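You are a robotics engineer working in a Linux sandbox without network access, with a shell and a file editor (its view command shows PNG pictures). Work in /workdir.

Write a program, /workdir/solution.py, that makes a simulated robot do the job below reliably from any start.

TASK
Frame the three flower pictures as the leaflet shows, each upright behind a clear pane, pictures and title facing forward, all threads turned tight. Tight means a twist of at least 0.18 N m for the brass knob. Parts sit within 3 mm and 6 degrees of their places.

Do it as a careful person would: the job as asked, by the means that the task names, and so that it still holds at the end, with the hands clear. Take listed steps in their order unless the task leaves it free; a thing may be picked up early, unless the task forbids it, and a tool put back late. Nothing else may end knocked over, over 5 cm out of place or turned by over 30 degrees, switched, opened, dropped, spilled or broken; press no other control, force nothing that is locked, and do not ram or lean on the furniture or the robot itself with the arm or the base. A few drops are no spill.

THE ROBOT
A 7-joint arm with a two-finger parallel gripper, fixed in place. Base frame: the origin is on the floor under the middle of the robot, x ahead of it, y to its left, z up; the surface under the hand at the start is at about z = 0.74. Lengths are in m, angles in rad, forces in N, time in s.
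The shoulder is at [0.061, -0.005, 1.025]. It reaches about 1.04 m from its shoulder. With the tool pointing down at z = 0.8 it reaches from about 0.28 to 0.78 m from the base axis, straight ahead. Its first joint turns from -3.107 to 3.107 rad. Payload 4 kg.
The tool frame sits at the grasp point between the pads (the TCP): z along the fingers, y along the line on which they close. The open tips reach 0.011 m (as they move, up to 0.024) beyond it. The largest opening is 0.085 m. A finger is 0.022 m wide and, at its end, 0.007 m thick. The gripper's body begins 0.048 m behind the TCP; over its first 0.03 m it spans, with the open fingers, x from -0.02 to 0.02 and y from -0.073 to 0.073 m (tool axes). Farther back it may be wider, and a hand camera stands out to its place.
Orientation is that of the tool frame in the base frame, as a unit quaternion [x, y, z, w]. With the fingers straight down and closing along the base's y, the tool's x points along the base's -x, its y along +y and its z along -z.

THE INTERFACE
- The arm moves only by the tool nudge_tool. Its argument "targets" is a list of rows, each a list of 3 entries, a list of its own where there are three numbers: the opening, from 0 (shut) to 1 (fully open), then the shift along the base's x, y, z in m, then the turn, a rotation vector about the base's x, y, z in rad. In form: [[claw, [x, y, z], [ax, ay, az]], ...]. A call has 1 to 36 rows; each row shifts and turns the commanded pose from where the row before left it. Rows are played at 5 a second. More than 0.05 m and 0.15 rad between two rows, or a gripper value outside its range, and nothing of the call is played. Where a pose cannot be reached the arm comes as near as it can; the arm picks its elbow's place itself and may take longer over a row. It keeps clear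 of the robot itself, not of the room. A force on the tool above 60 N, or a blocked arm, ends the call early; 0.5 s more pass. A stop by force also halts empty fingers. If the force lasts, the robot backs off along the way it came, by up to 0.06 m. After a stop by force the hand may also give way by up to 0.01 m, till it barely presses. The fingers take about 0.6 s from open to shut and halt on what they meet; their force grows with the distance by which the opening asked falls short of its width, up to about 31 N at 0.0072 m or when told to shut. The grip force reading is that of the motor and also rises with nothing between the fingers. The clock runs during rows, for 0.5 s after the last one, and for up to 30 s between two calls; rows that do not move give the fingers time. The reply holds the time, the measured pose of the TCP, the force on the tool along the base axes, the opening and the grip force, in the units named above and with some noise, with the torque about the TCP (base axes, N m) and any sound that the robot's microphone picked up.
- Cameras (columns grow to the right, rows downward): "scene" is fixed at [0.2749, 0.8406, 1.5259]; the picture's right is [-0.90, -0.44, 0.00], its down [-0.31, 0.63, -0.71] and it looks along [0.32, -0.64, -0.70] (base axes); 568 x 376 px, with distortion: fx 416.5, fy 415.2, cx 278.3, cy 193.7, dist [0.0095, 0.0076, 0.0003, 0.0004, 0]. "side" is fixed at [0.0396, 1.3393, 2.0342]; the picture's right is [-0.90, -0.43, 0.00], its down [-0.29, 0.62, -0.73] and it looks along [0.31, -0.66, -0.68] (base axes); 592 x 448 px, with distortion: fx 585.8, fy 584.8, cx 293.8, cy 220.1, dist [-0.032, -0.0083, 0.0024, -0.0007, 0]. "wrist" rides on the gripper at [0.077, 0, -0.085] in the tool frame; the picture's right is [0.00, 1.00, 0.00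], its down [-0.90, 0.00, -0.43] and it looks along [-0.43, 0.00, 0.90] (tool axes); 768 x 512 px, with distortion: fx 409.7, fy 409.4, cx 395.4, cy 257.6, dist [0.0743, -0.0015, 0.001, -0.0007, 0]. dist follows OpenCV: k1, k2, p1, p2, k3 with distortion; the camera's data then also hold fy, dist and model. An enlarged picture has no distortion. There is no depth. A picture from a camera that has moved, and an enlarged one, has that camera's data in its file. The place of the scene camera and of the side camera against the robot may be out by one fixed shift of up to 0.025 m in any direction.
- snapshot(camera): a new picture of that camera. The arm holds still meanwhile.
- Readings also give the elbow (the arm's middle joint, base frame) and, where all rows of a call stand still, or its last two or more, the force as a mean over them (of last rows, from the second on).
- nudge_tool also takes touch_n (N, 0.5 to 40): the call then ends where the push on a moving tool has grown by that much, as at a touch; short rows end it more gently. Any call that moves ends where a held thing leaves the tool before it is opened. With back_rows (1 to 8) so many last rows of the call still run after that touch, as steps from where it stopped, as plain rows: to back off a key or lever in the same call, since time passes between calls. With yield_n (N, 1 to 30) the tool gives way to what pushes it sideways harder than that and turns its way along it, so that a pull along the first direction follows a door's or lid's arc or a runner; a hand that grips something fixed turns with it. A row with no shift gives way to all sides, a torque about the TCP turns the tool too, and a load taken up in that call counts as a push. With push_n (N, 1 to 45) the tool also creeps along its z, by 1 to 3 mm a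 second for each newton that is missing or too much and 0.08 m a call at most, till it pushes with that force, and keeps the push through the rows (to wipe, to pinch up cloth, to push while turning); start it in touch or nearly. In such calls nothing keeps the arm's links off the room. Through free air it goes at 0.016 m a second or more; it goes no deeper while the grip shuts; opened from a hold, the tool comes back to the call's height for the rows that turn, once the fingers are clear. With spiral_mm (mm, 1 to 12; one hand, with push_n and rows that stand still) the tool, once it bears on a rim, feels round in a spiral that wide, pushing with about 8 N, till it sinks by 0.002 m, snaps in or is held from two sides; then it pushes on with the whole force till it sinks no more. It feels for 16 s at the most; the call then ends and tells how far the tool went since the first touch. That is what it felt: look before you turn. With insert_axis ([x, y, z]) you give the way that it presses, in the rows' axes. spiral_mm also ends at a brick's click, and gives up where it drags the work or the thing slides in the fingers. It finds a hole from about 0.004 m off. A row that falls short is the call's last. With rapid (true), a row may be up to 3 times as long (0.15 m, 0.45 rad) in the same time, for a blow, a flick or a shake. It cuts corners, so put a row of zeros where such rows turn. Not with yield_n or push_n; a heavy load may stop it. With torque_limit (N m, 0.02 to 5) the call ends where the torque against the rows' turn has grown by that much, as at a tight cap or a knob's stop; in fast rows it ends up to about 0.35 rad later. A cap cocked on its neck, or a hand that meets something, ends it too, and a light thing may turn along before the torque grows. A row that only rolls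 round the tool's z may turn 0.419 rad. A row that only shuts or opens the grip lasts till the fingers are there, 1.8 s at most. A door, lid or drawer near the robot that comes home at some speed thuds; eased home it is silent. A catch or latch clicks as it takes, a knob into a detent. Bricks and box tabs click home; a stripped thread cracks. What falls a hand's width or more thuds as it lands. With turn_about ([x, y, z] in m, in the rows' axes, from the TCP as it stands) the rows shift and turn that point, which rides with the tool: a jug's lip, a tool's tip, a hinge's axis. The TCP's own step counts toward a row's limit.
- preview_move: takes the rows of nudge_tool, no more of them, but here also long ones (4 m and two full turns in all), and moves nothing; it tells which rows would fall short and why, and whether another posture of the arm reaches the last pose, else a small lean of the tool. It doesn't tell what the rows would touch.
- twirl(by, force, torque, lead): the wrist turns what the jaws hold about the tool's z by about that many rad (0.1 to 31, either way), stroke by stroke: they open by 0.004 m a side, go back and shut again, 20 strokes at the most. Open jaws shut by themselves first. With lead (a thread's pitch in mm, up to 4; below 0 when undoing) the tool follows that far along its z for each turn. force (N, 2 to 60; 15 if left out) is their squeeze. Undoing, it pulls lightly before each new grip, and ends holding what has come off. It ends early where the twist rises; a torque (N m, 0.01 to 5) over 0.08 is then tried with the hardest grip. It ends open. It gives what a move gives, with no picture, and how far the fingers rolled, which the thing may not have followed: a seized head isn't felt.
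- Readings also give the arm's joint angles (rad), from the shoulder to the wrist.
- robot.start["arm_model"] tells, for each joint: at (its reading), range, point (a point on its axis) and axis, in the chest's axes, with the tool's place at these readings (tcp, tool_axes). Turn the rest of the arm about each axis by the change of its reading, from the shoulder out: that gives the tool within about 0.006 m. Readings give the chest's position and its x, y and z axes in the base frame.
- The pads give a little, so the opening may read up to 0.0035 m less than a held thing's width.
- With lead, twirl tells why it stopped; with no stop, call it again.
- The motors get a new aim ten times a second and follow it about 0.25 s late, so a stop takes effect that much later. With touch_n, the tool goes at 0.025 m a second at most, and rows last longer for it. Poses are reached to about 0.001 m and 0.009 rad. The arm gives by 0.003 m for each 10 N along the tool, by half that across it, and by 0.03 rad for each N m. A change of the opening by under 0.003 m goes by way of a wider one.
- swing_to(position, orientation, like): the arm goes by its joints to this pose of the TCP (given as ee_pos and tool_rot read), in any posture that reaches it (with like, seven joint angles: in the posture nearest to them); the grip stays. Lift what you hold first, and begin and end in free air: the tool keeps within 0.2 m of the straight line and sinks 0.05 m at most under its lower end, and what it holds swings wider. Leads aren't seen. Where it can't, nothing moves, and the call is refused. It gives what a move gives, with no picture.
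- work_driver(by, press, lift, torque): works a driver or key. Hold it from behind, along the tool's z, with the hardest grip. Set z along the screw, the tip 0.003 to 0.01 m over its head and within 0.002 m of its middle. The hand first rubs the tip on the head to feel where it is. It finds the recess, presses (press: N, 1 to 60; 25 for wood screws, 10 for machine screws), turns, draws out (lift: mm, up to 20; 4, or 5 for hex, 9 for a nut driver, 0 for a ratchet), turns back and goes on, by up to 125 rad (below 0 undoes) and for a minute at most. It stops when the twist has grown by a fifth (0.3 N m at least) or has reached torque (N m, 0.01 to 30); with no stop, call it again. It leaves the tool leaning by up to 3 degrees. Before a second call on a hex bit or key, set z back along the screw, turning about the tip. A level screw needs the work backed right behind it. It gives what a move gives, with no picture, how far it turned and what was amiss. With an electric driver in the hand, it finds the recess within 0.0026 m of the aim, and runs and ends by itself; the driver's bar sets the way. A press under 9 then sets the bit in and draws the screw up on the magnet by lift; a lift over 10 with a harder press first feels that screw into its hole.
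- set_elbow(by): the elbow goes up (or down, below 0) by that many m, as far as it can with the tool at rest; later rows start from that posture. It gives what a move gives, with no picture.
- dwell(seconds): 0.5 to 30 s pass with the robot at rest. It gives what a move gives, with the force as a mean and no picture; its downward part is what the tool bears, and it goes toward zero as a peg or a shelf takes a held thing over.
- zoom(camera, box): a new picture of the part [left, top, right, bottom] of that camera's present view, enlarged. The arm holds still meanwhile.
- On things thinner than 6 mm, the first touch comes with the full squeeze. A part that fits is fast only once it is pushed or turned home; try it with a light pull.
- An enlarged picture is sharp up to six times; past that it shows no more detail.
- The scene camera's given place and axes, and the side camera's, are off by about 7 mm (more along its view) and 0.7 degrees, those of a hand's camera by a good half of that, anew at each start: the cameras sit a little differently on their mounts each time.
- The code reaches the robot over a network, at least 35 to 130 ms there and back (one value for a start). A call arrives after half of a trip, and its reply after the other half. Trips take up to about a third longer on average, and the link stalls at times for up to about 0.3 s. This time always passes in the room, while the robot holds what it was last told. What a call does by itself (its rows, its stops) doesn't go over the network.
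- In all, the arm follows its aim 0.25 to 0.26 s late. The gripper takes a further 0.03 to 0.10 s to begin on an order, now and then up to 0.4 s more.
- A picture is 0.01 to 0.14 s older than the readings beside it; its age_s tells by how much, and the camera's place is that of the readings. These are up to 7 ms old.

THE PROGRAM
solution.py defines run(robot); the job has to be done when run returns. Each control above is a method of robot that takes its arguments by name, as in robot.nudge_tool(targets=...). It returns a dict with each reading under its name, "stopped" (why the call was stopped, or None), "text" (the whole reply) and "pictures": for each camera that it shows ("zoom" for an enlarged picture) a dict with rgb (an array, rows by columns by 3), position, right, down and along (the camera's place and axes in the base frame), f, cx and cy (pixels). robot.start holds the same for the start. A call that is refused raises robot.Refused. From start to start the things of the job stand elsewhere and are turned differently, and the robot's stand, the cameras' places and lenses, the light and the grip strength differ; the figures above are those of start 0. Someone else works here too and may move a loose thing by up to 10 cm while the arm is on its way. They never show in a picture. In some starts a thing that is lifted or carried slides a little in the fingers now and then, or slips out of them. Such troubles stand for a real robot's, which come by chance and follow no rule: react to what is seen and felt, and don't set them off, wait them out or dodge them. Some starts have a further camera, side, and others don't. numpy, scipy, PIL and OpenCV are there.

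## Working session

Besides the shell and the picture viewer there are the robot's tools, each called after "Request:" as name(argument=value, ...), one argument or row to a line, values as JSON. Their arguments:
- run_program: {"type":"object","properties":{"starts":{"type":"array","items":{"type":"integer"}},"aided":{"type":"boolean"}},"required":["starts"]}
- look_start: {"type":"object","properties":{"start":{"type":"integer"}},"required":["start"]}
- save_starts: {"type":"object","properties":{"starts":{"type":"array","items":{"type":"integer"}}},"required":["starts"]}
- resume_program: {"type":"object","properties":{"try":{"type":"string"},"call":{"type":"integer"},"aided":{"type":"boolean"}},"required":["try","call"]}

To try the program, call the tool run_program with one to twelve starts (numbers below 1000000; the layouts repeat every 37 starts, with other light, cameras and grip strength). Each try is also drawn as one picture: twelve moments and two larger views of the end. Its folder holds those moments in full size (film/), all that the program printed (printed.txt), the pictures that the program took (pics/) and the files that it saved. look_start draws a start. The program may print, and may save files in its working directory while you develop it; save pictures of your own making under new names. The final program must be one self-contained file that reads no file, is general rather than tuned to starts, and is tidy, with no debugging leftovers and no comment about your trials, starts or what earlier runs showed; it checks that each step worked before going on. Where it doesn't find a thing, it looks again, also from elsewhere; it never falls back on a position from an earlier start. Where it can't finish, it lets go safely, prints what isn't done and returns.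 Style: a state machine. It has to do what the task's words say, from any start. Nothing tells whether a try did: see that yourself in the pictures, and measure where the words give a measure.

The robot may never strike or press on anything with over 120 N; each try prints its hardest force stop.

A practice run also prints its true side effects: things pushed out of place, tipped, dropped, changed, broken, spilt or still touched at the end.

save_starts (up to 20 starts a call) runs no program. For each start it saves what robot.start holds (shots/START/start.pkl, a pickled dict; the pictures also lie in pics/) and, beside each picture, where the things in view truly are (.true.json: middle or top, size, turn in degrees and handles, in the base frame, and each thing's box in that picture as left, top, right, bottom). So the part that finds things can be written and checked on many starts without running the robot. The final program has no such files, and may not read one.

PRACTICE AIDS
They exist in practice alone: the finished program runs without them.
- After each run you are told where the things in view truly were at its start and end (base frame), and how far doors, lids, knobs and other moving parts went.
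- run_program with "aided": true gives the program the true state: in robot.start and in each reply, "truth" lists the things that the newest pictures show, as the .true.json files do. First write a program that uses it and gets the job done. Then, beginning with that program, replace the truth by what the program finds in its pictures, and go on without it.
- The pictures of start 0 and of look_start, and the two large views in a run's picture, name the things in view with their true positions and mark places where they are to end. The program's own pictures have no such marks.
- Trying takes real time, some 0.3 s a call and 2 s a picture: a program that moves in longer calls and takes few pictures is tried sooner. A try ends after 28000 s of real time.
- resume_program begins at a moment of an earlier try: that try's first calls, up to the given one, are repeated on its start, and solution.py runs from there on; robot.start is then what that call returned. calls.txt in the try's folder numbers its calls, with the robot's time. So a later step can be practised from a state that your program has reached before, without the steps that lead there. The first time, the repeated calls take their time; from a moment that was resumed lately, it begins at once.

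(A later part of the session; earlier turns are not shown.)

```bash
cd /workdir && sed -n 1,300p src/e_room.py
```

```text
# ---------------------------------------------------------------------------------- finding the board and the leaflet

BOARD_LEVEL = 0.752     # about; the survey measures it
BOARD_MIDDLE = np.array([(BOARD_SPAN[0] + BOARD_SPAN[1]) / 2, 0])


def find_board(views, shoulder):
    """The board's rough pose and how well it matches: a warm board on a cool table, with a dark foot on it."""
    cell = 0.008
    x, y, _ = plane(pose(), 0, BOARD_MIDDLE, (0.195, 0.435), cell).transpose(2, 0, 1)
    pattern = np.zeros((*x.shape, 3), np.float32)
    for (x0, x1, y0, y1), tint in ((BOARD_SPAN, (0.3, 0.66, -0.13)), (FOOT_SPAN, (-0.3, 0.5, 0.2))):
        pattern[(x > x0) & (x < x1) & (y > y0) & (y < y1)] = tint
    points = plane(pose(), BOARD_LEVEL, shoulder[:2] + (0.4, 0), (1.05, 1.05), cell)
    total, count = 0, 0
    for view in views:
        tints, seen = tints_at(view, points)
        total, count = total + tints * seen[..., None], count + seen[..., None]
    image = total / np.maximum(count, 1)
    image = (image - np.median(image[count[..., 0] > 0], axis=0)) * (count > 0)
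    weights = np.array([0.4, 1, 2], np.float32)
    image, size = np.clip(image * weights, -0.7, 0.7).astype(np.float32), np.array(image.shape[1::-1])
    best = (0.0, pose())
    for degrees in range(0, 360, 2):
        back = cv2.getRotationMatrix2D(((size - 1) / 2).tolist(), degrees, 1)
        turned = cv2.warpAffine(image, back, size.tolist(), flags=cv2.INTER_LINEAR | cv2.WARP_INVERSE_MAP)
        _, match, _, corner = cv2.minMaxLoc(cv2.matchTemplate(turned, pattern * weights, cv2.TM_CCOEFF_NORMED))
        column, row = back @ (*(corner + (np.array(x.shape[::-1]) - 1) / 2), 1)
        board = shifted(turn(Z, degrees), points[0, 0] + (row * cell, column * cell, 0)) @ pose((*-BOARD_MIDDLE, 0))
        if match > best[0] and apply(inverse(board), shoulder)[0] < BOARD_SPAN[0]:
            best = (match, board)
    return best


def find_leaflet(views, board):
    """The leaflet's pose in the board's frame and by how much its white margin stands out."""
    x0, x1, y0, y1 = LEAFLET_SPAN
    rims = [np.vstack([np.linspace((a, c, 0), (b, d, 0), 10) for a, b, c, d in (
        (x0 + 0.02, x1 - 0.02, y0 - out, y0 - out), (x0 + 0.02, x1 - 0.02, y1 + out, y1 + out),
        (x0 - out, x0 - out, y0 + 0.02, y1 - 0.02), (x1 + out, x1 + out, y0 + 0.02, y1 - 0.02))])
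        for out in (-0.006, 0.007)]
    shifts = plane(pose(), 0, (BOARD_SPAN[1] + 0.11, 0), (0.12, 0.25), 0.006).reshape(-1, 1, 3)
    best = (-np.inf, pose())
    for degrees in range(-30, 31, 2):
        lean, total, count = turn(Z, degrees) @ LEAFLET_LEAN, 0, 0
        for view in views:
            (inner, seen), (outer, too) = (tints_at(view, apply(board, apply(lean, rim) + shifts)) for rim in rims)
            total, count = total + np.clip(inner - outer, -0.3, 0.3)[..., 0] * (seen & too), count + (seen & too)
        contrast = (total / np.maximum(count, 1)).mean(1)
        if contrast.max() > best[0]:
            best = (contrast.max(), shifted(lean, shifts[contrast.argmax(), 0]))
    return best


# ---------------------------------------------------------------------------------- the table top

SEEN = 0.55             # the share of its outline that must lie on edges for a thing to count as seen
CLEARLY_SEEN = 0.75
READ = 0.8              # how well a front must match
IN_STAND = [0.001, 0.002, 0.0003, 0.002, 0.005, 0.005]      # by how much a thing may be off: shifts, then turns
ON_TABLE = [0.004, 0.004, 0.0003, 0.002, 0.002, 0.03]
ON_ITS_FACE = [0.0003, 0.002, 0.002, 0.02, 0.003, 0.003]
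REGION = dict(middle=(-0.05, 0), reach=(0.28, 0.50))    # where on the table parts are looked for
SAFE_GROUND = Boxes.spanning((-0.18, -0.08, -0.37, 0.37, 0, 1), (-0.18, 0.06, 0.22, 0.37, 0, 1), (-0.18, 0.06, -0.37, -0.22, 0, 1))


@dataclass(eq=False)
class Part:
    kind: Kind
    pose: np.ndarray
    place: Place = None     # set once the part sits in it
    unread: bool = False    # for a sheet whose front has not been seen, so that its top is not known

    @property
    def solid(self):
        return self.kind.solid.at(self.pose)

    @property
    def in_stand(self):
        return bool(self.kind.stands) and abs(self.pose[2, 2]) > 0.99


def extent(kind, where):
    """Half of the part's length along each axis of the frame in which its pose is given."""
    if kind is KNOB and abs(where[2, 2]) < 0.7:
        return np.array([0.015, 0.0125, 0.012])
    return np.abs(where[:3, :3]) @ kind.size / 2


def beyond_board(points):
    """How far each point of the board's plane lies beyond each of its four edges."""
    return np.c_[BOARD_SPAN[::2] - points, points - BOARD_SPAN[1::2]]


def rests(kind, lie, spot):
    """How a part may rest about a spot of the board's frame: flat on board or table, or aslant over the board's edge."""
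    half = extent(kind, lie)
    beyond = beyond_board(Boxes.of_size(2 * half).at(spot).corners()[0, :, :2])
    edge = beyond.max(0).argmax()
    flat, overhang, poses = shifted(spot, half[2] * Z) @ lie, beyond[:, edge].max(), []
    if beyond.mean(0).max() < 0.006:
        poses.append(flat)
    if beyond.min(0).max() > -0.012:
        poses.append(shifted(flat, TABLE_LEVEL * Z))
    if overhang > 0.016 and beyond[:, edge].min() < 0 and kind is not KNOB:
        outward = (-X, -Y, X, Y)[edge]
        hinge = pose(spot[:3, 3] - beyond[:, edge].mean() * outward)
        poses.append(hinge @ turn(np.cross(Z, outward), np.degrees(np.arcsin(-TABLE_LEVEL / overhang))) @ inverse(hinge) @ flat)
    return poses


def look_alikes(kind, where):
    """This pose and those near it: a sheet may lean in its slot, and a lying post has many parallel edges."""
    if kind.stands and abs(where[2, 2]) > 0.99:
        sole = pose(kind.lower_end * np.sign(where[2, 2]))
        return [where @ sole @ turn(Y, lean) @ inverse(sole) for lean in (0, -2, 2, -4, 4)]
    if kind is not POST or abs(where[2, 2]) > 0.5:
        return [where]
    rolled = where @ turn(Z, 90)
    rolled = shifted(rolled, (extent(kind, rolled) - extent(kind, where)) * Z)
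    return [shifted(lying, aside * np.cross(Z, where[:3, 2])) for lying in (where, rolled) for aside in (0, -0.004, 0.004, -0.008, 0.008)]


def likeness(stuff, tints):
    """From -1 to 1: how much these tints, taken against the board's, look like the stuff."""
    _, warmth, purple = np.moveaxis(tints, -1, 0)
    amount = (purple + 0.27 * warmth) / 0.15 if stuff == "walnut" else np.minimum(warmth / 0.5, -purple / 0.25)
    return 2 * np.clip(amount, 0, 1) - 1


def picture_match(view, where, blockers, front):
    """Up to 1: how well the colours on the front of a sheet match those of a picture."""
    z, y = np.meshgrid(np.linspace(0.042, -0.042, 36), np.linspace(0.038, -0.038, 30), indexing="ij")
    points = apply(where, np.stack([0 * y - 0.0015, y, z], -1))
    seen = view.sees(points.reshape(-1, 3), view.hand + blockers.apart_from(where)).reshape(6, 6, 5, 6).mean((1, 3)) > 0.8
    if seen.mean() < 0.6:
        return 0.0
    patches = tints_at(view, points)[0].reshape(6, 6, 5, 6, 3).mean((1, 3))[seen][:, 1:]
    patches -= patches.mean(0)
    return patches.ravel() @ unit((front[seen] - front[seen].mean(0)).ravel()) / np.hypot(np.linalg.norm(patches), 0.3)


def title_match(view, where, blockers):
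    """Up to 1: how much the front of the plate is mottled with letters along its upper half, and plain below."""
    z, y = np.meshgrid((0.0053, 0.0038, 0.0023, -0.0033, -0.0043, -0.0053), np.linspace(0.027, -0.027, 108), indexing="ij")
    points = apply(where, np.stack([0 * y - 0.0015, y, z], -1))
    seen = view.sees(points.reshape(-1, 3), view.hand + blockers.apart_from(where)).reshape(2, -1)
    if seen[0].mean() < 0.5:
        return 0.0
    light = tints_at(view, points)[0][..., 0]
    ripple = np.abs(light - cv2.blur(light, (13, 1))).reshape(2, -1)
    letters, below = (np.median(band[visible]) if visible.mean() > 0.5 else 0.0 for band, visible in zip(ripple, seen))
    return letters / np.hypot(letters, 0.008 + below)


def brass_share(view, where, blockers, board_tint):
    """Up to 1: how much of the plate at this pose shows yellow, less what does so right beside it."""
    profile = [(0, -0.011), (0, 0.011)] + [(x, z) for x in (-0.0015, 0.0015) for z in np.linspace(-0.0105, 0.0105, 8)]
    points = apply(where, np.array([(x, y, z) for y in np.linspace(-0.033, 0.033, 23) for x, z in profile]))
    points = points[view.sees(points, blockers + view.hand + PLATE.solid.grown(-0.0002).at(where))]
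    if len(points) < 10:
        return 0.0
    yellow = np.float32(board_tint[2] - view.log @ TINTS[:, 2] > 0.12)
    gap = cv2.distanceTransform(1 - view.cover(PLATE.solid.at(where)), cv2.DIST_L2, 3)
    return float(view.sample(yellow, view.project(points)[None]).mean() - 1.5 * yellow[(gap > 2.5) & (gap < 6)].mean())


class Room:
    """What is known of the things on the table."""

    def __init__(self, board, leaflet):
        self.board = self.foot = board
        self.leaflet = leaflet      # in the board's frame
        self.tint = None            # the board's
        self.parts = []
        self.unknown = []           # poses of sheets in stands that have not been told apart yet
        self.doubtful = []          # parts that were not seen well enough
        self.tried = []             # places to which a part has been brought
        self.tumbled = set()        # the kinds of which a part has been dropped
        self.drags = []             # those that have been tried
        self.random = np.random.default_rng(0)

    def things(self, without=None):
        """All that stands on the board or the table."""
        leaflet = LEAFLET.solid.grown(0.009).at(self.board @ self.leaflet)
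        return sum((p.solid for p in self.parts if p is not without), FOOT_BODY.at(self.foot) + leaflet)

    def obstacles(self, without=None):
        return GROUND.at(self.board) + (STANDS.at(self.board) + self.things(without)).grown(0.001)

    def blockers(self, without=None, frame=True):
        """What hides edges."""
        ground = (GROUND[1:] + STANDS).grown(-0.001).at(self.board)
        return sum((p.solid for p in self.parts if p is not without and p.kind is not PANE and (frame or not p.place)),
                   ground + FOOT_BODY.grown(-0.0008).at(self.foot) if frame else ground)

    def masks(self):
        """What hides the ground or could be taken for a part."""
        things = STANDS.at(self.board) + FOOT_BODY.at(self.foot) + LEAFLET.solid.at(self.board @ self.leaflet)
        things = sum((FERN.solid.at(where) for where in self.unknown), things)
        return sum((p.solid for p in self.parts if p.kind is not PANE), things).grown(0.0015)

    def missing(self):
        return Counter(place.kind for place in PLACES) - Counter(part.kind for part in self.parts)

    def target(self, place):
        return self.foot @ place.pose

    def unfilled(self):
        return [place for place in PLACES if all(part.place is not place for part in self.parts)]

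    def loose(self, *kinds):
        return [part for part in self.parts if part.kind in kinds and part.place is None]

    def before(self, place):
        """The room as it will be when the first place of this kind has its turn."""
        room, turn_of = copy.copy(self), [p.kind for p in PLACES].index(place.kind)
        room.parts = [Part(p.kind, self.target(p), p) for p in PLACES[:turn_of]] + self.loose(*(p.kind for p in PLACES[turn_of:]))
        return room

    def level(self, where):
        """The board's axes at a pose's position."""
        return pose(where[:3, 3], self.board[:3, :3])

    def faces_away(self, where):
        """Whether the front of a sheet at this pose is turned down or away from the robot."""
        return where[:3, 0] @ (Z - self.board[:3, 0]) > 0.5

    def hazard(self, points):
        """How bad it would be for a load to fall from these points: least over open ground, worst beyond the board."""
        local = apply(inverse(self.board), points)
        return 1.8 - 1.5 * SAFE_GROUND.hold(local) + 100 * beyond_board(local[:, :2]).max(1).clip(0)

    # Measuring the board and the foot.

    def measure(self, views):
        """Fits the board, the foot and the wrist camera's mounting; gives the share seen."""
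        where, _ = fit_outline(PLAIN_FIXTURE, self.board, views, [0.01] * 3 + [0.0005, 0.0005, 0.03],
                               [0.014, 0.01, 0.008, 0.006, 0.004, 0.003, 0.002, 0.0015],
                               mount_spread=[0.004] * 3 + [0.005] * 3)
        self.board, share = fit_outline(FIXTURE, where, views, [0.003] * 3 + [0.0005, 0.0005, 0.005],
                                        [0.0015, 0.001, 0.001], mount_spread=[0.002] * 3 + [0.003] * 3)
        self.foot = self.board
        samples = [tints_at(view, plane(self.board, 0, BOARD_MIDDLE, (0.16, 0.4), 0.01), self.masks()) for view in views]
        self.tint = np.median(np.vstack([tints[seen] for tints, seen in samples]), axis=0)
        return share

    def measure_leaflet(self, views):
        """Fits the leaflet where it was seen from afar, or else where these views suggest; tells whether that worked."""
        for anew in (False, True):
            start = self.board @ (find_leaflet(views, self.board)[1] if anew else self.leaflet)
            where, share = fit_outline(LEAFLET, start, views, [0.01, 0.01, 0.001, 0.005, 0.02, 0.03],
                                       [0.014, 0.01, 0.006, 0.004, 0.003, 0.002], self.blockers(), self.level(start))
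            note("leaflet", anew, share, off(start, where, self.level(where)), apply(inverse(self.board), where[:3, 3]))
            if share > SEEN:
                self.leaflet = inverse(self.board) @ where
                return True
        return False

    def frame(self):
        """The foot with the parts that sit on it, as one shape."""
        places = [p.place for p in self.parts if p.place and p.kind is not PANE]
        outlines = [p.kind.outline + np.r_[p.pose[:3, 3], 0, 0, 0, 0] for p in places if p.kind.stuff == "walnut"]
        return Shape(np.vstack([FOOT.outline, *outlines]), sum((p.kind.solid.at(p.pose) for p in places), FOOT.solid))

    def fit_foot(self, views, tries=1):
        """The foot's pose and the share seen; after the first try it is sought ever farther from where it was."""
        frame, blockers, fits = self.frame(), self.blockers(frame=False), []
        spread = np.array([0.005, 0.005, 0, 0, 0, 0.03])
        for far in np.linspace(0, 3, tries):
            start = max(fits, key=lambda fit: fit[1])[0] if len(fits) % 2 else self.foot
            reaches = ([0.01, 0.006, 0.004] if far else []) + [0.003, 0.002, 0.001]
            fits.append(fit_outline(frame, start @ twist(far * spread * self.random.uniform(-1, 1, 6)), views, spread, reaches, blockers))
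            if fits[-1][1] > CLEARLY_SEEN:
                break
        where, share = max(fits, key=lambda fit: fit[1])
        return fit_outline(Shape(FOOT.outline, frame.solid), where, views, spread / 5, [0.001] * 2, blockers)[0], share

    def slide_to(self, where):
        """How far the outer rods would move if the foot went to this pose."""
        return max(np.linalg.norm(apply(where, y * Y) - apply(self.foot, y * Y)) for y in (-ROD_Y, ROD_Y))

    def move_foot(self, where):
        for part in self.parts:
            if part.place:
                part.pose = where @ inverse(self.foot) @ part.pose
        self.foot = where

    # Finding parts.

    def take_stock(self, views, thorough, focus):
        """Adds the missing parts that the views show. A thorough search makes do with fainter signs."""
        self.doubtful, least_share = [], 0.5 if thorough else 0.68
        self.find_placed(views, least_share)
        self.find_standing(views)
        for kind in (RAIL, POST, KNOB):
            if kind in self.missing():
                self.find_lying(kind, views, least_share)
        for kind in (*FRONTS, PANE, PLATE, RAIL, POST):
            if kind in self.missing() and len(views) >= (14 if focus is None else 4 if kind.stands else 6):
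```

```bash
cd /workdir && sed -n 301,561p src/e_room.py
```

```text
                self.find_fallen(kind, views, thorough, focus)

    def fit(self, kind, start, views, spread, reaches, without=None, frame=None):
        """A part's pose and the share seen. The upright plate's edges are like a slot's, so its colour counts most."""
        blockers = self.blockers(without)
        where, share = fit_outline(kind, start, views, spread, reaches, blockers, frame)
        if kind is PLATE and abs(where[2, 2]) > 0.9:
            share = (share + 2 * max(brass_share(view, where, blockers, self.tint) for view in views)) / 3
        return where, share

    def refit(self, part, view):
        """The pose of a loose part that is seen from near, and the share seen."""
        def fit(start):
            flat = part.kind.stands and not part.in_stand
            return self.fit(part.kind, start, [view], ON_ITS_FACE if flat else IN_STAND if part.in_stand else ON_TABLE,
                            [0.004, 0.003, 0.002, 0.001, 0.001], part, None if flat else self.level(start))

        seen, share = fit(part.pose)
        if share < CLEARLY_SEEN:
            other, better = max(map(fit, look_alikes(part.kind, part.pose)), key=lambda found: found[1])
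            note("other?", share, better, off(seen, other, self.level(seen)))
            if better > share + (0.05 if better > CLEARLY_SEEN else 0.18):
                return other, better
        return seen, share

    def fit_upright(self, kind, start, views, without=None):
        """Fits a part that stands about so, and may sit too high; the plate's edges tell too little of its height."""
        spread = [0.001, 0.001, 0.0002 if kind is PLATE else 0.004, 0.01, 0.01, 0.03]
        return self.fit(kind, start, views, spread, [0.003, 0.002, 0.001, 0.001], without)

    def find_placed(self, views, least_share):
        """A part that was lost on the way to its place may sit in it, or be stuck part of the way in."""
        for place in self.tried:
            if place.kind in self.missing() and place in self.unfilled():
                kind, target = place.kind, self.target(place)
                fits = [self.fit_upright(kind, shifted(target, rise * Z), views) for rise in np.arange(0, place.entry + 0.003, 0.005)]
                where, share = max(fits, key=lambda fit: fit[1] + 0.15 * place.seats(target, fit[0]))
                note("placed?", kind.name, round(share, 2), off(target, where))
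                shows = self.front(kind, where, views)[0] > READ if kind in FRONTS else not kind.stands or share > 0.68
                if len(views) > 1 and shows and share > least_share and np.linalg.norm((where - target)[:2, 3]) < 0.004:
                    self.parts.append(Part(kind, target, place) if place.seats(target, where) else Part(kind, where))

    def free_stands(self, kind, without=None):
        poses = [self.board @ pose((x, y, kind.size[2] / 2)) for x, y in kind.stands]
        return [where for where in poses if all(distance(where, p.pose) > 0.015 for p in self.parts if p is not without)]

    def standing(self, kind, views):
        """For each stand that is not known to be taken: the pose of such a sheet in it, and whether one shows there."""
        blockers, fits = self.blockers(), []
        for stand in self.free_stands(kind):
            leans = [fit_outline(kind, start, views, IN_STAND, [0.002, 0.0015, 0.001], blockers) for start in look_alikes(kind, stand)]
            where, _ = max(leans, key=lambda fit: fit[1] - 0.5 * angle(fit[0], stand))
            fits.append((best_share(kind, where, views, blockers), where))
        note("standing", kind.name, [(round(share, 2), round(float(np.degrees(angle(w, self.board))))) for share, w in fits])
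        return [(where, share > 0.45) for share, where in sorted(fits, key=lambda fit: -fit[0])]

    def find_standing(self, views):
        """Pictures are told by their fronts; once they are all known, the other sheets of their size are panes."""
        sought = self.missing().keys() - self.tumbled
        if PLATE in sought:
            self.parts += [Part(PLATE, where) for where, shows in self.standing(PLATE, views)
                           if shows and max(brass_share(view, where, self.blockers(), self.tint) for view in views) > 0.5]
        sheets = self.standing(PANE, views) if sought & {PANE, *FRONTS} else []
        matches = [(*self.front(kind, where, views), kind, where) for where, _ in sheets for kind in FRONTS if kind in sought]
        note("fronts", [(round(float(m[0]), 2), m[2].name[:4]) for m in sorted(matches, key=lambda match: -match[0])[:5]])
        for match, turned, kind, where in sorted(matches, key=lambda found: -found[0]):
            if match > READ and kind in self.missing():
                self.parts.append(Part(kind, turned))
                sheets = [sheet for sheet in sheets if sheet[0] is not where]
        self.unknown = [where for where, shows in sheets if shows]
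        if PANE in sought and not self.missing().keys() & FRONTS.keys():
            self.parts += [Part(PANE, where) for where in self.unknown[:self.missing()[PANE]]]
            self.unknown = []

    def front(self, kind, where, views):
        """How well, up to 1, the views show this kind's front on a sheet, and the sheet's pose turned to suit it."""
        blockers, best = self.blockers(), (0.0, where)
        for turned, view in itertools.product(where @ np.array(HALF_TURNS), views):
            if -turned[:3, 0] @ unit(view.eye - turned[:3, 3]) > (0.45 if kind is PLATE else 0.2):
                match = title_match(view, turned, blockers) if kind is PLATE else picture_match(view, turned, blockers, FRONTS[kind])
                best = max(best, (match, turned), key=lambda found: found[0])
        return best

    def likely_spots(self, kind, lie, views):
        """Where in the board's frame, and turned how, the views show a patch of the part's stuff and size."""
        cell, half, masks = 0.003, extent(kind, lie), self.masks()
        points, total, count = plane(pose(), half[2], cell=cell, **REGION), 0, 0
        for view in views:
            tints, seen = tints_at(view, apply(self.board, points), masks)
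            total, count = total + likeness(kind.stuff, tints - self.tint) * seen, count + seen
        image = (total / np.maximum(count, 1)).astype(np.float32)
        offsets = plane(pose(), 0, (0, 0), [np.hypot(*half[:2]) + 0.016] * 2, cell)
        turns = [turn(Z, degrees) for degrees in np.linspace(0, 180, round(8 + 500 * half[:2].max()), endpoint=False)]
        scores = []
        for yaw in turns:
            beyond = (np.abs(apply(inverse(yaw), offsets)[..., :2]) - half[:2]).max(-1)
            inner, ring = beyond < 0, (beyond > 0.004) & (beyond < 0.014)
            scores.append(cv2.filter2D(image, -1, np.float32(inner / inner.sum() - 0.5 * ring / ring.sum()),
                                       borderType=cv2.BORDER_CONSTANT))
        score, yaws = np.max(scores, axis=0), np.argmax(scores, axis=0)
        peaks = np.argwhere((score == cv2.dilate(score, np.ones((11, 11)))) & (score > 0.4))
        return [(score[i, j], shifted(turns[yaws[i, j]], points[i, j] * (1, 1, 0))) for i, j in peaks]

    def looks_like(self, kind, where, views):
        """From -1 to 1: how much the views show the part's stuff along its middle."""
        axis = np.eye(3)[kind.size.argmax()] * kind.size.max()
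        middle = circle(0.008 * Z, 0.007, 15)[:, :3] if kind is KNOB else np.linspace(-0.4 * axis, 0.4 * axis, 15)
        points, masks, values = apply(where, middle), self.masks(), []
        for view in views:
            tints = view.sample(view.log, view.project(points)[None])[0] @ TINTS
            values += list(likeness(kind.stuff, tints - self.tint)[view.sees(points, masks + view.hand)])
        return sum(values) / (len(values) + 3)

    def find_lying(self, kind, views, least_share):
        spots = [(score, lie, spot) for lie in kind.lies for score, spot in self.likely_spots(kind, lie, views)]
        fits = []
        for score, lie, spot in sorted(spots, key=lambda found: -found[0])[:20]:
            spins = range(0, 360, 45) if kind is KNOB and abs(lie[2, 2]) < 0.7 else [0]
            for start in (self.board @ rest for degrees in spins for rest in rests(kind, lie, spot @ turn(Z, degrees))):
                if any(share > CLEARLY_SEEN and not kind.solid.at(where).clear_of(kind.solid.at(start), 0)
                       for where, share in fits) or self.looks_like(kind, start, views) < 0.1:
                    continue
                fits.append(self.fit_lying(kind, start, views, [0.008, 0.006, 0.004, 0.003, 0.002, 0.001]))
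                note("  cand", kind.name, round(float(score), 2), apply(inverse(self.board), start[:3, 3]), start[2, :3], round(fits[-1][1], 2), off(start, fits[-1][0], self.level(start)), self.looks_like(kind, start, views), self.looks_like(kind, fits[-1][0], views)) if LOUD else 0
        for where, share in sorted(fits, key=lambda fit: -fit[1]):
            if share > 0.4 and kind in self.missing() and kind.solid.at(where).gap(self.obstacles()[2:]) > -0.012 \
                    and self.looks_like(kind, where, views) > 0.3:
                where, share = max((self.fit_lying(kind, start, views, [0.003, 0.002, 0.001, 0.001])
                                    for start in look_alikes(kind, where)), key=lambda fit: fit[1])
                share = (share + best_share(kind, where, views, self.blockers())) / 2
                note("found" if share > least_share else "weak", kind.name, round(share, 2), apply(inverse(self.board), where[:3, 3]))
                (self.parts if share > least_share else self.doubtful).append(Part(kind, where))

    def fit_lying(self, kind, start, views, reaches):
        """Fits a part that rests about so. One that lies flat stays flat."""
        aslant = 0.3 < np.abs(start[:3, :3].T @ self.board[:3, 2]).max() < 0.9999 and kind is not KNOB
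        spread = [0.006, 0.006] + ([0.003, 0.1, 0.1] if aslant else [0, 0, 0]) + [0.004 / extent(kind, start).max()]
        return fit_outline(kind, start, views, spread, reaches, self.blockers(), self.level(start))

    def find_fallen(self, kind, views, thorough, focus):
        """Looks for a part that has come to rest anyhow. A front that does not show is taken to face away."""
        near = self.board[:3, 3] if focus is None else focus
        patch = plane(self.level(pose(near)), 0, (0, 0), (0.1, 0.1), 0.05).reshape(-1, 3)
        views = sorted(views[-8:], key=lambda view: -view.sees(patch, view.hand).sum())[:6]
        opaque = sum((p.solid.grown(0.001) for p in self.parts if p.kind is not PANE and not thorough), NO_BOXES)
        starts = self.likely_poses(kind, [EdgeMap(view, opaque) for view in views], near, 0.55 if focus is None else 0.3)
        things, blockers, fits, fronted = self.things(), self.blockers(), [], len(kind.alike) == 1
        slots = [self.target(place) for place in self.unfilled() if kind.stands and place.kind.stands is kind.stands]
        for start in starts + slots + self.free_stands(kind):
            if all(distance(start, fit[3]) > 0.005 for fit in fits):
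                where, share = fit_outline(kind, start, views, [0.004] * 3 + [0.06] * 3, [0.005, 0.003, 0.002, 0.001, 0.001], blockers)
                solid, apart = kind.solid.at(where), all(distance(where, p.pose) > 0.008 for p in self.parts)
                if apart and solid.gap(things) > -0.0045 and solid.gap(self.obstacles()) < 0.002:
                    match, turned = self.front(kind, where, views) if fronted and share > 0.4 else (0.0, where)
                    share = (share + best_share(kind, where, views, blockers)) / 2
                    borne_out = match > READ or self.has_colour(kind, where, views)
                    fits.append((borne_out, share + 0.18 * (borne_out and kind in FRONTS or match > READ), match > READ, turned))
        note("fallen", kind.name, [(int(b), round(float(s), 2), int(m), apply(inverse(self.board), w[:3, 3]), w[2, :3].round(2)) for b, s, m, w in sorted(fits, key=lambda fit: -fit[1])[:2]])
        if fits:
            borne_out, share, read, where = max(fits, key=lambda fit: fit[1] + 0.1 * fit[0])
            if not read:
                eye = np.mean([view.eye for view in views], axis=0)
                where = max(where @ np.array(HALF_TURNS), key=lambda a: fronted * a[:3, 0] @ (eye - a[:3, 3]) + a[2, 2])
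            part = Part(kind, where, unread=fronted and not read)
            (self.parts if borne_out and share > (0.63 if thorough else 0.68) else self.doubtful).append(part)

    def has_colour(self, kind, where, views):
        """Whether the views show a wooden part's stuff at this pose, or a picture's back: plain, and paler than the board."""
        if kind not in FRONTS:
            return kind.stuff != "walnut" or self.looks_like(kind, where, views) > 0.3
        points, blockers = plane(where @ turn(Y, 90), 0, (0, 0), (0.048, 0.032), 0.008), self.blockers()
        for view in views:
            seen = view.sees(points.reshape(-1, 3), view.hand + blockers)
            if seen.mean() > 0.5 and abs(where[:3, 0] @ unit(view.eye - where[:3, 3])) > 0.25:
                hues = (tints_at(view, points)[0] - self.tint).reshape(-1, 3)[seen, 1:]
                hue = np.median(hues, axis=0)
                if np.mean(np.abs(hues - hue).max(1) < 0.07) > 0.95 and -0.3 < hue[0] < -0.05:
                    return True
        return False

    def likely_poses(self, kind, maps, near, reach):
        """Rough poses of a part with one of the straight edges in the views on a broad face, the best first."""
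        things, ground = self.things(), GROUND.grown(-0.003).at(self.board)
        edges = edges_in_space(maps, self.board[2, 3] + np.arange(TABLE_LEVEL, 0.18, 0.003), (0.018, kind.size.max() + 0.004),
                               lambda points: np.linalg.norm((points - near)[:, :2], axis=1) < reach)
        known, found = (things + STANDS.at(self.board)).grown(0.002), []
        edges = [edge[1:] for edge in edges if known.hold(np.linspace(*edge[1:], 5)).mean() < 0.7][:80 if kind.stands else 40]
        eye = np.mean([edge_map.view.eye for edge_map in maps], axis=0)
        for (start, stop), facing in itertools.product(edges, {POST: [pose(), turn(Z, 90)], RAIL: [turn(Y, 90)]}.get(kind, [pose()])):
            size = 2 * extent(kind, facing)
            faces = faces_along(size, start, stop)
            faces = faces[~ground.hold(face_corners(size, faces).reshape(-1, 3)).reshape(-1, 4).any(1)]
            support = face_support(maps, size, faces)
            for best in np.argsort(-support)[:40]:
                behind = np.sign(faces[best, :3, 0] @ (faces[best, :3, 3] - eye)) * (size[0] / 2 - 0.0015)
                where = faces[best] @ pose(behind * X) @ facing
                if kind.solid.at(where).gap(things) > -0.0045:
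                    found.append((support[best], where))
                    break
        return [where for _, where in sorted(found, key=lambda item: -item[0])[:25]]

    def loose_near(self, part):
        """The part and the loose ones that lie round it."""
        return [part] + [p for p in self.parts if p is not part and not p.place and not p.kind.stands
                         and np.linalg.norm((p.pose - part.pose)[:2, 3]) < 0.1]

    def hiding_places(self, focus):
        """Patches worth looking at for the missing parts: their middles, normals and weights."""
        missing, patches = self.missing(), []
        if missing.keys() - {PANE, PLATE, *FRONTS} or focus is not None:
            for point in plane(self.board, 0.015, cell=0.03, **REGION).reshape(-1, 3):
                outside = np.abs(apply(inverse(self.board), point)[:2] - BOARD_MIDDLE) - (0.2, 0.41)
                near = 0 if focus is None else 8 * np.exp(-np.sum((point - focus)[:2] ** 2) / 0.12 ** 2)
                patches.append((point, Z, (1 if outside.max() < 0 else 0.2) + near))
        patches += [(corner, Z, 40) for part in self.doubtful if part.kind in missing
                    for corner in part.kind.solid.at(shifted(part.pose, 0.002 * Z)).corners().reshape(-1, 3)[:8]]
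        patches += [(corner, Z, 30) for place in self.unfilled() if place.kind in missing and place in self.tried
                    for corner in place.kind.solid.at(shifted(self.target(place), 0.002 * Z)).corners()[0, 1::2]]
        stands = [where for kind in missing if kind.stands for where in self.free_stands(kind)]
        for where, side, y, z in itertools.product(stands, (-1, 1), (-0.03, 0.03), (-0.03, 0.04)):
            patches.append((apply(where, np.array([side * 0.003, y, z])), side * where[:3, 0], 12 if side < 0 else 1))
        return [np.array(column) for column in zip(*patches)]

    # Places for putting a part down.

    def free_spots(self, part, turns, extra=0.0):
        """Free places on the board for the part turned in one of these ways, each with a cost."""
        kind, obstacles, found, random = part.kind, self.obstacles(part)[2:], [], np.random.default_rng(0)
        low, high = np.array(BOARD_SPAN[::2]) + 0.008, np.array(BOARD_SPAN[1::2]) - 0.008
        for _ in range(2500):
            rest = turn(Z, random.choice((15, 90)) * random.integers(24)) @ turns[random.integers(len(turns))]
            half = extent(kind, rest)
            xy = random.uniform(low, high)
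            if (xy - half[:2] > low).all() and (xy + half[:2] < high).all():
                spot = self.board @ shifted(rest, (*xy, half[2]))
                gap = kind.solid.at(spot).gap(obstacles)
                if gap > 0.012:
                    found.append((spot, extra + 15 * (0.03 - gap)))
            if len(found) == 120:
                break
        return found

    def spots(self, part, lying=False):
        """Free stands or free places on the board, each with a cost."""
        kind = part.kind
        if kind.stands:
            turns = HALF_TURNS if kind is PANE or part.unread else HALF_TURNS[:2]
            return self.free_spots(part, kind.lies, 1.5) \
                + [(where @ turned, 0.0) for where in self.free_stands(kind, part) for turned in turns]
        sides = [lie @ alike for lie in kind.lies if lying and abs(lie[2, 2]) < 0.7 for alike in kind.alike]
        return self.free_spots(part, kind.alike) + (self.free_spots(part, sides, 1.0) if sides else [])

    def brinks(self, part):
        """Poses from which a part that is let go falls over onto a free place: a sheet front up, a knob onto its side."""
        if part.kind is KNOB:
            return self.free_spots(part, [turn(Y, 90) @ alike for alike in KNOB.alike]) if part.pose[2, 2] < -0.7 else []
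        hinges = [(pose(part.kind.size / 2 * (1, 0, end)), 65 * end) for end in (-1, 1)]
        return [(spot @ hinge @ turn(Y, degrees) @ inverse(hinge), cost)
                for spot, cost in self.spots(part) if spot[2, 0] < -0.9 for hinge, degrees in hinges]
```

```bash
cd /workdir && sed -n 1,350p src/g_job.py
```

```text
# ---------------------------------------------------------------------------------- turning a knob

PITCH = 0.001
THREAD_START = 0.0063   # how far above its seat a knob is when the thread takes it
FIRM, TIGHT = 0.30, 0.21    # N m: the twist aimed at, and the least that will do where the pads slip before that


class Thread:
    """A knob on its rod, turned by rolling the tool, which may lean a little against the rod."""
    SWEEP = 2.4                             # rad to each side of the wrist's middle
    HEAD = (tip_reach(0.025) - 0.007) * Z   # where the knob's head belongs in the tool frame

    def __init__(self, arm, target, height):
        self.arm, self.target, self.height = arm, target, height
        self.width = arm.opening
        self.light_grip = self.width - 0.052 / max(arm.reply["grasp_force"], 20)
        self.level = arm.pose[:3, 1]        # the line on which the fingers close square to the rod
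        self.twists = []                    # the highest of each stroke with the hardest grip

    def error(self):
        """From the point between the pads to the knob's head."""
        return apply(self.target, (0.006 + max(self.height, 0.0)) * Z) - apply(self.arm.pose, self.HEAD)

    def wind_back(self, wrist_angle):
        """Lets go, rolls back till the wrist stands at this angle, and centres the fingers on the knob."""
        arm = self.arm
        arm.grip(self.width + 0.012)
        before = self.error()
        arm.roll(arm.wrist_angle - wrist_angle)
        arm.play([arm.row((before + self.error()) / 2)])
        note("   back", before * 1e3, self.error() * 1e3, arm.wrist_angle)

    def turn_down(self):
        """Turns the knob with a light grip, as far as the wrist goes; tells whether that ended early."""
        arm, before = self.arm, self.arm.pose
        arm.grip(self.light_grip)
        by = max(arm.wrist_angle + self.SWEEP, 0.4)
        stopped = arm.roll(by, shift=-PITCH * by / (2 * np.pi) * Z * (self.height > 0), torque_limit=0.12)
        turned = (turn_between(before, arm.pose) @ before[:3, 2] + 0.5) % (2 * np.pi) - 0.5
        self.height -= PITCH * turned / (2 * np.pi)
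        note("   down", by, turned, self.height * 1e3, self.error() * 1e3, arm.reply["wrist_force"], arm.reply["torque"], arm.opening, arm.reply["grasp_force"], stopped)
        return bool(stopped)

    def has_taken(self):
        """Tries with a light pull whether the thread holds the knob."""
        arm, before = self.arm, self.arm.pose
        taken = arm.feel(shifted(before, 0.008 * Z), 3, 0.0015) and distance(before, arm.pose) < 0.004
        note("pull", taken, off(before, arm.pose, pose(before[:3, 3])), arm.reply["wrist_force"])
        return taken

    def swivel(self, by):
        """Turns the tool about the rod, and gives the twist with which the knob holds against that."""
        arm, count = self.arm, int(abs(by) / 0.14) + 1
        lever = arm.pose[:3, :3] @ self.HEAD
        arm.play([arm.row(spin=by / count * Z)] * count, turn_about=lever.tolist())
        if np.linalg.norm(self.error()) > 0.005:
            raise Setback("the fingers have strayed from the knob")
        return arm.reply["torque"][2] - np.cross(lever, arm.reply["wrist_force"])[2]

    def tighten(self):
        """Turns the knob in small steps with the hardest grip and lets go; gives the highest twist."""
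        arm = self.arm
        closing = arm.pose[:3, 1]
        past = np.arctan2(np.cross(self.level, closing) @ arm.pose[:3, 2], self.level @ closing)
        options = arm.wrist_angle + (past + np.pi / 2) % np.pi - np.pi / 2 + np.array([-np.pi, 0, np.pi])
        self.wind_back(options[np.abs(options - 0.2).argmin()])
        square, twists, highest = arm.pose, [], 0.0
        self.swivel(0.32)
        arm.grip(0.0)
        while highest < FIRM and len(twists) < (16 if highest > 0.07 else 6):
            twists.append(self.swivel(-0.04))
            highest = max(highest, sum(twists[-3:]) / 3)
        note("   firm", np.array(twists), highest, self.error() * 1e3, arm.reply["wrist_force"], arm.reply["torque"], arm.opening)
        arm.grip(self.width + 0.012)
        self.swivel(turn_between(arm.pose, square)[2])
        return highest


# ---------------------------------------------------------------------------------- the job

LOOKING_CLAW = 0.022    # with the fingers so, they hide little and their edges show the camera's mounting
# Ways of looking: the point looked at, its distance, and the tool's bearing and tilt in degrees.
BOARD_LOOKS = (((-0.06, -0.25, 0), 0.40, 0, 25), ((-0.02, 0, 0.02), 0.32, 75, 50), ((-0.06, 0, 0), 0.40, 0, 25),
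               ((-0.06, 0.24, 0), 0.40, 15, 30), ((-0.02, 0.02, 0.02), 0.30, -35, 10))
LEAFLET_LOOKS = (((0.14, -0.05, 0.05), 0.48, 0, 60), ((0.14, 0.1, 0.05), 0.48, 15, 60))
FOOT_LOOKS = (((-0.02, -0.06, 0.05), 0.34, 0, 45), ((-0.02, 0.06, 0.05), 0.34, 45, 45))
ROUND_LOOKS = (((-0.07, 0, 0), 0.36, 0, 25), ((-0.04, -0.08, 0), 0.36, 65, 55), ((-0.09, 0, 0), 0.36, 0, 60),
               ((-0.04, 0.08, 0), 0.36, -65, 55), ((-0.07, 0, 0), 0.36, 0, -10))
FRAME_LOOKS = (((-0.02, 0.03, 0.09), 0.34, 0, 75), ((-0.02, -0.03, 0.09), 0.36, 0, 45))
LOOSE_THINGS = Boxes.spanning((-0.33, 0.2, -0.5, 0.5, 0, 0.12))     # room kept for parts whose place is not known
DITHER = ((0, 0), (-1, 0), (1, 0), (0, 1), (0, -1))     # aims at an opening: along the pads and across them
MOST_MISSES = 7
MOST_EFFORTS = 30       # plans and setbacks on the way to one place
MOST_VIEWS = 24         # in one search
MOST_STROKES = 10       # with the hardest grip, on one knob


class Job:
    """A state machine: each state is a method that does one step, checks it and gives the next state."""

    def __init__(self, robot):
        self.robot = robot
        self.arm = Arm(robot)
        self.room = None
        self.views = []             # of the wrist camera, since things last changed
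        self.focus = None           # where a part was lost
        self.transfer = None
        self.drag = None
        self.held = None            # the held part's pose in the tool frame
        self.misses = []            # where the held part has met the rim, from the middle of the opening
        self.aside = np.zeros(3)    # by which the aim is moved after a miss
        self.foot_in_doubt = False
        self.thread = None          # the knob that is being turned
        self.tight = []             # the places of the knobs that are tight
        self.troubles = []          # poses of the tool at which a step has failed
        self.faults = []            # what is amiss with the finished frame
        self.efforts = 0
        self.fewest_open = len(PLACES)
        self.reason = None

    def run(self):
        state = self.locate
        while state:
            try:
                state = state()
            except (Setback, self.robot.Refused) as setback:
                state = self.after(setback)

    def after(self, setback):
        self.efforts, self.reason = self.efforts + 1, str(setback)
        return self.recover if self.efforts <= MOST_EFFORTS + 4 * (self.held is not None) else self.give_up

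    # Finding things.

    def locate(self):
        """Finds the board and the leaflet roughly."""
        for views in self.overviews():
            match, board = find_board(views, self.arm.shoulder)
            seen, share = fit_outline(PLAIN_FIXTURE, board, views, [0.02] * 3 + [0.01, 0.01, 0.03],
                                      [0.012, 0.008, 0.006, 0.004, 0.003])
            contrast, leaflet = find_leaflet(views, seen)
            note("locate", match, share, contrast, leaflet[:3, 3])
            if match > 0.3 and share > SEEN and contrast > 0.1:
                self.room = Room(board, leaflet)
                return self.survey
        raise Setback("the framing board and the leaflet were not found")

    def overviews(self):
        """Views of the whole table: from each fixed camera, then from the hand held high."""
        for camera in sorted(self.robot.start["pictures"].keys() - {"wrist"}):
            yield [View(self.robot.snapshot(camera=camera)["pictures"][camera], np.zeros(6))]
        arm, views = self.arm, []
        arm.rise()
        for bearing in (-1.0, -0.35, 0.35, 1.0):
            arm.swing(np.array([bearing, -0.2, 0, 1.3, 0, 1.3, 0]))
            views.append(arm.look())
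        yield views

    def look_from(self, tool):
        self.arm.travel(tool, self.wide_berth())
        return self.arm.look()

    def wide_berth(self):
        """Readies the hand for looking, and gives what it has to keep clear of meanwhile."""
        self.arm.claw = LOOKING_CLAW
        return self.room.obstacles() + LOOSE_THINGS.at(self.room.board)

    def looks_at(self, frame, looks):
        """Takes these looks one by one, but for those that the arm cannot get to."""
        for look in looks:
            with contextlib.suppress(NoWay):
                yield self.look_from(stance(self.arm, self.wide_berth(), frame, *look))

    def look_at(self, frame, looks):
        views = list(self.looks_at(frame, looks))
        if not views:
            raise NoWay("there is no place to look from")
        return views

    def scout(self, count):
        """Takes more views, of the places that those at hand show least."""
        for _ in range(count):
            self.views.append(self.look_from(vantage(self.arm, self.room, self.wide_berth(), self.views,
                                                     *self.room.hiding_places(self.focus))))

    def survey(self):
        """Measures the board, the foot, the leaflet and the mounting of the wrist camera."""
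        room = self.room
        self.views = self.look_at(room.board, BOARD_LOOKS)
        room.board = find_board(self.views, self.arm.shoulder)[1]
        share = room.measure(self.views)
        note("survey", share, self.arm.mount * 1e3, room.tint)
        if share < SEEN:
            self.room = None
            raise Setback("the framing board could not be measured")
        if not room.measure_leaflet(self.views):
            self.views += self.looks_at(room.board, LEAFLET_LOOKS)
            room.measure_leaflet(self.views)
        self.arm.hazard = room.hazard
        self.scout(3)
        return self.search

    def search(self):
        """Finds the missing parts in the views at hand, or looks for them from more places."""
        room = self.room
        if self.views:
            room.take_stock(self.views, len(self.views) >= MOST_VIEWS / 2, self.focus)
        missing = room.missing()
        if not missing:
            self.focus = None
            return self.choose
        self.reason = "not found: " + ", ".join(kind.name for kind in missing)
        note(self.reason)
        if len(self.views) >= MOST_VIEWS:
            return self.give_up
        if self.focus is not None and len(self.views) < 2 and any(kind.stands for kind in missing):
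            self.views += self.looks_at(room.level(pose(self.focus)), ROUND_LOOKS)
            self.scout(max(0, 4 - len(self.views)))
        else:
            self.scout(2)
        return self.search

    def lose(self, *parts):
        """Forgets where these parts are, so that they are looked for."""
        self.room.parts = [part for part in self.room.parts if part not in parts]
        self.views, self.focus = [], np.r_[parts[0].pose[:2, 3], self.room.board[2, 3] + 0.02] if parts else None

    def check_foot(self):
        """Measures the foot anew from two sides; it lies loose and may have slid."""
        room = self.room
        where, share = room.fit_foot(self.look_at(room.foot, FOOT_LOOKS), 40)
        note("check foot", share, off(room.foot, where))
        if share < SEEN:
            raise Setback("the foot is not where it was")
        if room.slide_to(where) > 0.0008:
            room.move_foot(where)
        self.foot_in_doubt = False
        return self.choose

    # Taking a part.

    def open_places(self):
        return [place for place in PLACES if place in self.room.unfilled() or place.kind is KNOB and place not in self.tight]

    def choose(self):
        """Plans the next pick and put, in the leaflet's order."""
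        arm, room, places = self.arm, self.room, self.open_places()
        if len(places) < self.fewest_open:
            self.fewest_open, self.efforts, self.troubles, arm.wary = len(places), 0, [], False
        if self.efforts > MOST_EFFORTS:
            return self.give_up
        if self.foot_in_doubt:
            return self.check_foot
        if room.missing():
            return self.search
        if not places:
            return self.inspect
        place, self.efforts = places[0], self.efforts + 1
        if place not in room.unfilled():
            return self.reach_for_knob
        move = place is PLACES[0] and self.efforts < MOST_EFFORTS / 2 and early_move(arm, room, self.troubles) \
            or next_move(arm, room, places, self.troubles)
        if move is None:
            self.lose(*room.loose(place.kind))
            raise Setback(f"there is no way to take the {place.kind.name}")
        if isinstance(move, Drag):
            self.drag = move
            note("plan DRAG", move.part.kind.name, apply(inverse(room.board), move.part.pose[:3, 3]), move.shift @ room.board[:3, :3], move.tool[:3, 2])
            return self.slide
        self.transfer = t = move
        note("plan", t.part.kind.name, apply(inverse(room.board), t.part.pose[:3, 3]), "to", apply(inverse(room.board), t.target[:3, 3]), "tilt", t.grasp.tilt, "cost", float(t.cost), "fall", float(t.fall), t.grasp.play)
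        return self.approach

    def slide(self):
        """Bears on the part with the finger tips and slides it; where it has got to is then seen anew."""
        arm, room, drag = self.arm, self.room, self.drag
        arm.claw = 0.0
        arm.travel(shifted(drag.tool, 0.05 * Z), room.obstacles(), then=[drag.tool, shifted(drag.tool, drag.shift)])
        self.lose(drag.part)
        room.drags.append(drag)
        self.foot_in_doubt = True
        if arm.close_in(drag.tool, Z, (0.025, 0.008)) or arm.feel(shifted(drag.tool, -0.02 * Z), 2, 0.002):
            note("touch", off(drag.tool, arm.pose, room.level(drag.tool)))
            end = arm.pose[:3, 3] + drag.shift
            for share in (0.7, 1):
                rows = arm.rows([shifted(arm.pose, share * (end - arm.pose[:3, 3]) * (1, 1, 0))], 0.004)
                if arm.play([arm.row()] * 2 + rows, push_n=5, insert_axis=[0, 0, -1]):
                    break
            note("dragged", off(drag.tool, arm.pose, room.level(drag.tool)), arm.reply["wrist_force"], arm.reply["stopped"])
            self.focus = self.focus + drag.shift / 2
        arm.move(shifted(arm.pose, 0.05 * Z), step=0.025)
        return self.choose

    def approach(self):
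        """Goes near the part and sees whether it is still there."""
        arm, room, t = self.arm, self.room, self.transfer
        part, arm.claw = t.part, t.grasp.opening
        self.troubles.append(t.pick)
        arm.travel(backed(t.pick, STANDOFF), room.obstacles(), then=[t.pick, shifted(t.pick, LIFT * Z)])
        view = arm.look()
        seen, share = room.refit(part, view)
        note("seen", share, off(part.pose, seen, room.level(part.pose)))
        if share > (0.35 if part.kind in room.tumbled and part.kind.stands else SEEN):
            part.pose, planned = seen, part.pose
            if angle(planned, seen) > 0.2:
                self.troubles.pop()
                return self.choose
        elif len(self.troubles) < 3 or share < 0.3:
            self.lose(part)
            self.views = [view]
            raise Setback(f"the {part.kind.name} is not where it was")
        return self.grasp

    def take(self, tool):
        """Goes in by feel and grips the part; backs out again where that fails."""
        arm, t = self.arm, self.transfer
        met = arm.close_in(tool, -tool[:3, 2], (0.045, 0.028, 0.012, 0))
        note("at grasp", met, off(tool, arm.pose), arm.reply["wrist_force"])
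        if not met and t.grasp.press:
            arm.feel(backed(tool, -t.grasp.press), 3, 0.0015)
            note("pressed", off(tool, arm.pose), arm.reply["wrist_force"])
        if not met:
            arm.grip(t.grasp.width - 0.008)
            arm.grip(0.0 if arm.opening > t.grasp.width - 0.004 else arm.claw)
        note("gripped", arm.opening, arm.reply["grasp_force"], off(tool, arm.pose), arm.reply["wrist_force"])
        if not self.holding():
            arm.grip(t.grasp.opening)
            self.lose(*self.room.loose_near(t.part))
            arm.move(backed(tool, STANDOFF), step=0.025)
            raise Setback(f"the fingers missed the {t.part.kind.name}")

    def grasp(self):
        """Grips the part and lifts it."""
        arm, t = self.arm, self.transfer
        self.take(t.pick)
        slip = inverse(arm.pose) @ t.pick
        self.held = twist(np.r_[slip[:3, 3] * (1, 0, 1), turn_between(pose(), slip) * Y]) @ inverse(t.grasp.tool)
        if t.grasp.press:
            arm.play([arm.row(0.004 * Z)])
        self.lift(self.hanging_free(arm.pose, LIFT))
        self.troubles.pop()
        return self.carry

    def holding(self):
        width = self.transfer.grasp.width
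        return self.arm.claw == 0 and abs(self.arm.opening - width) < min(0.004, 0.6 * width)

    def check_hold(self):
        if not self.holding():
            raise Setback(f"the {self.transfer.part.kind.name} slipped out of the fingers")
```

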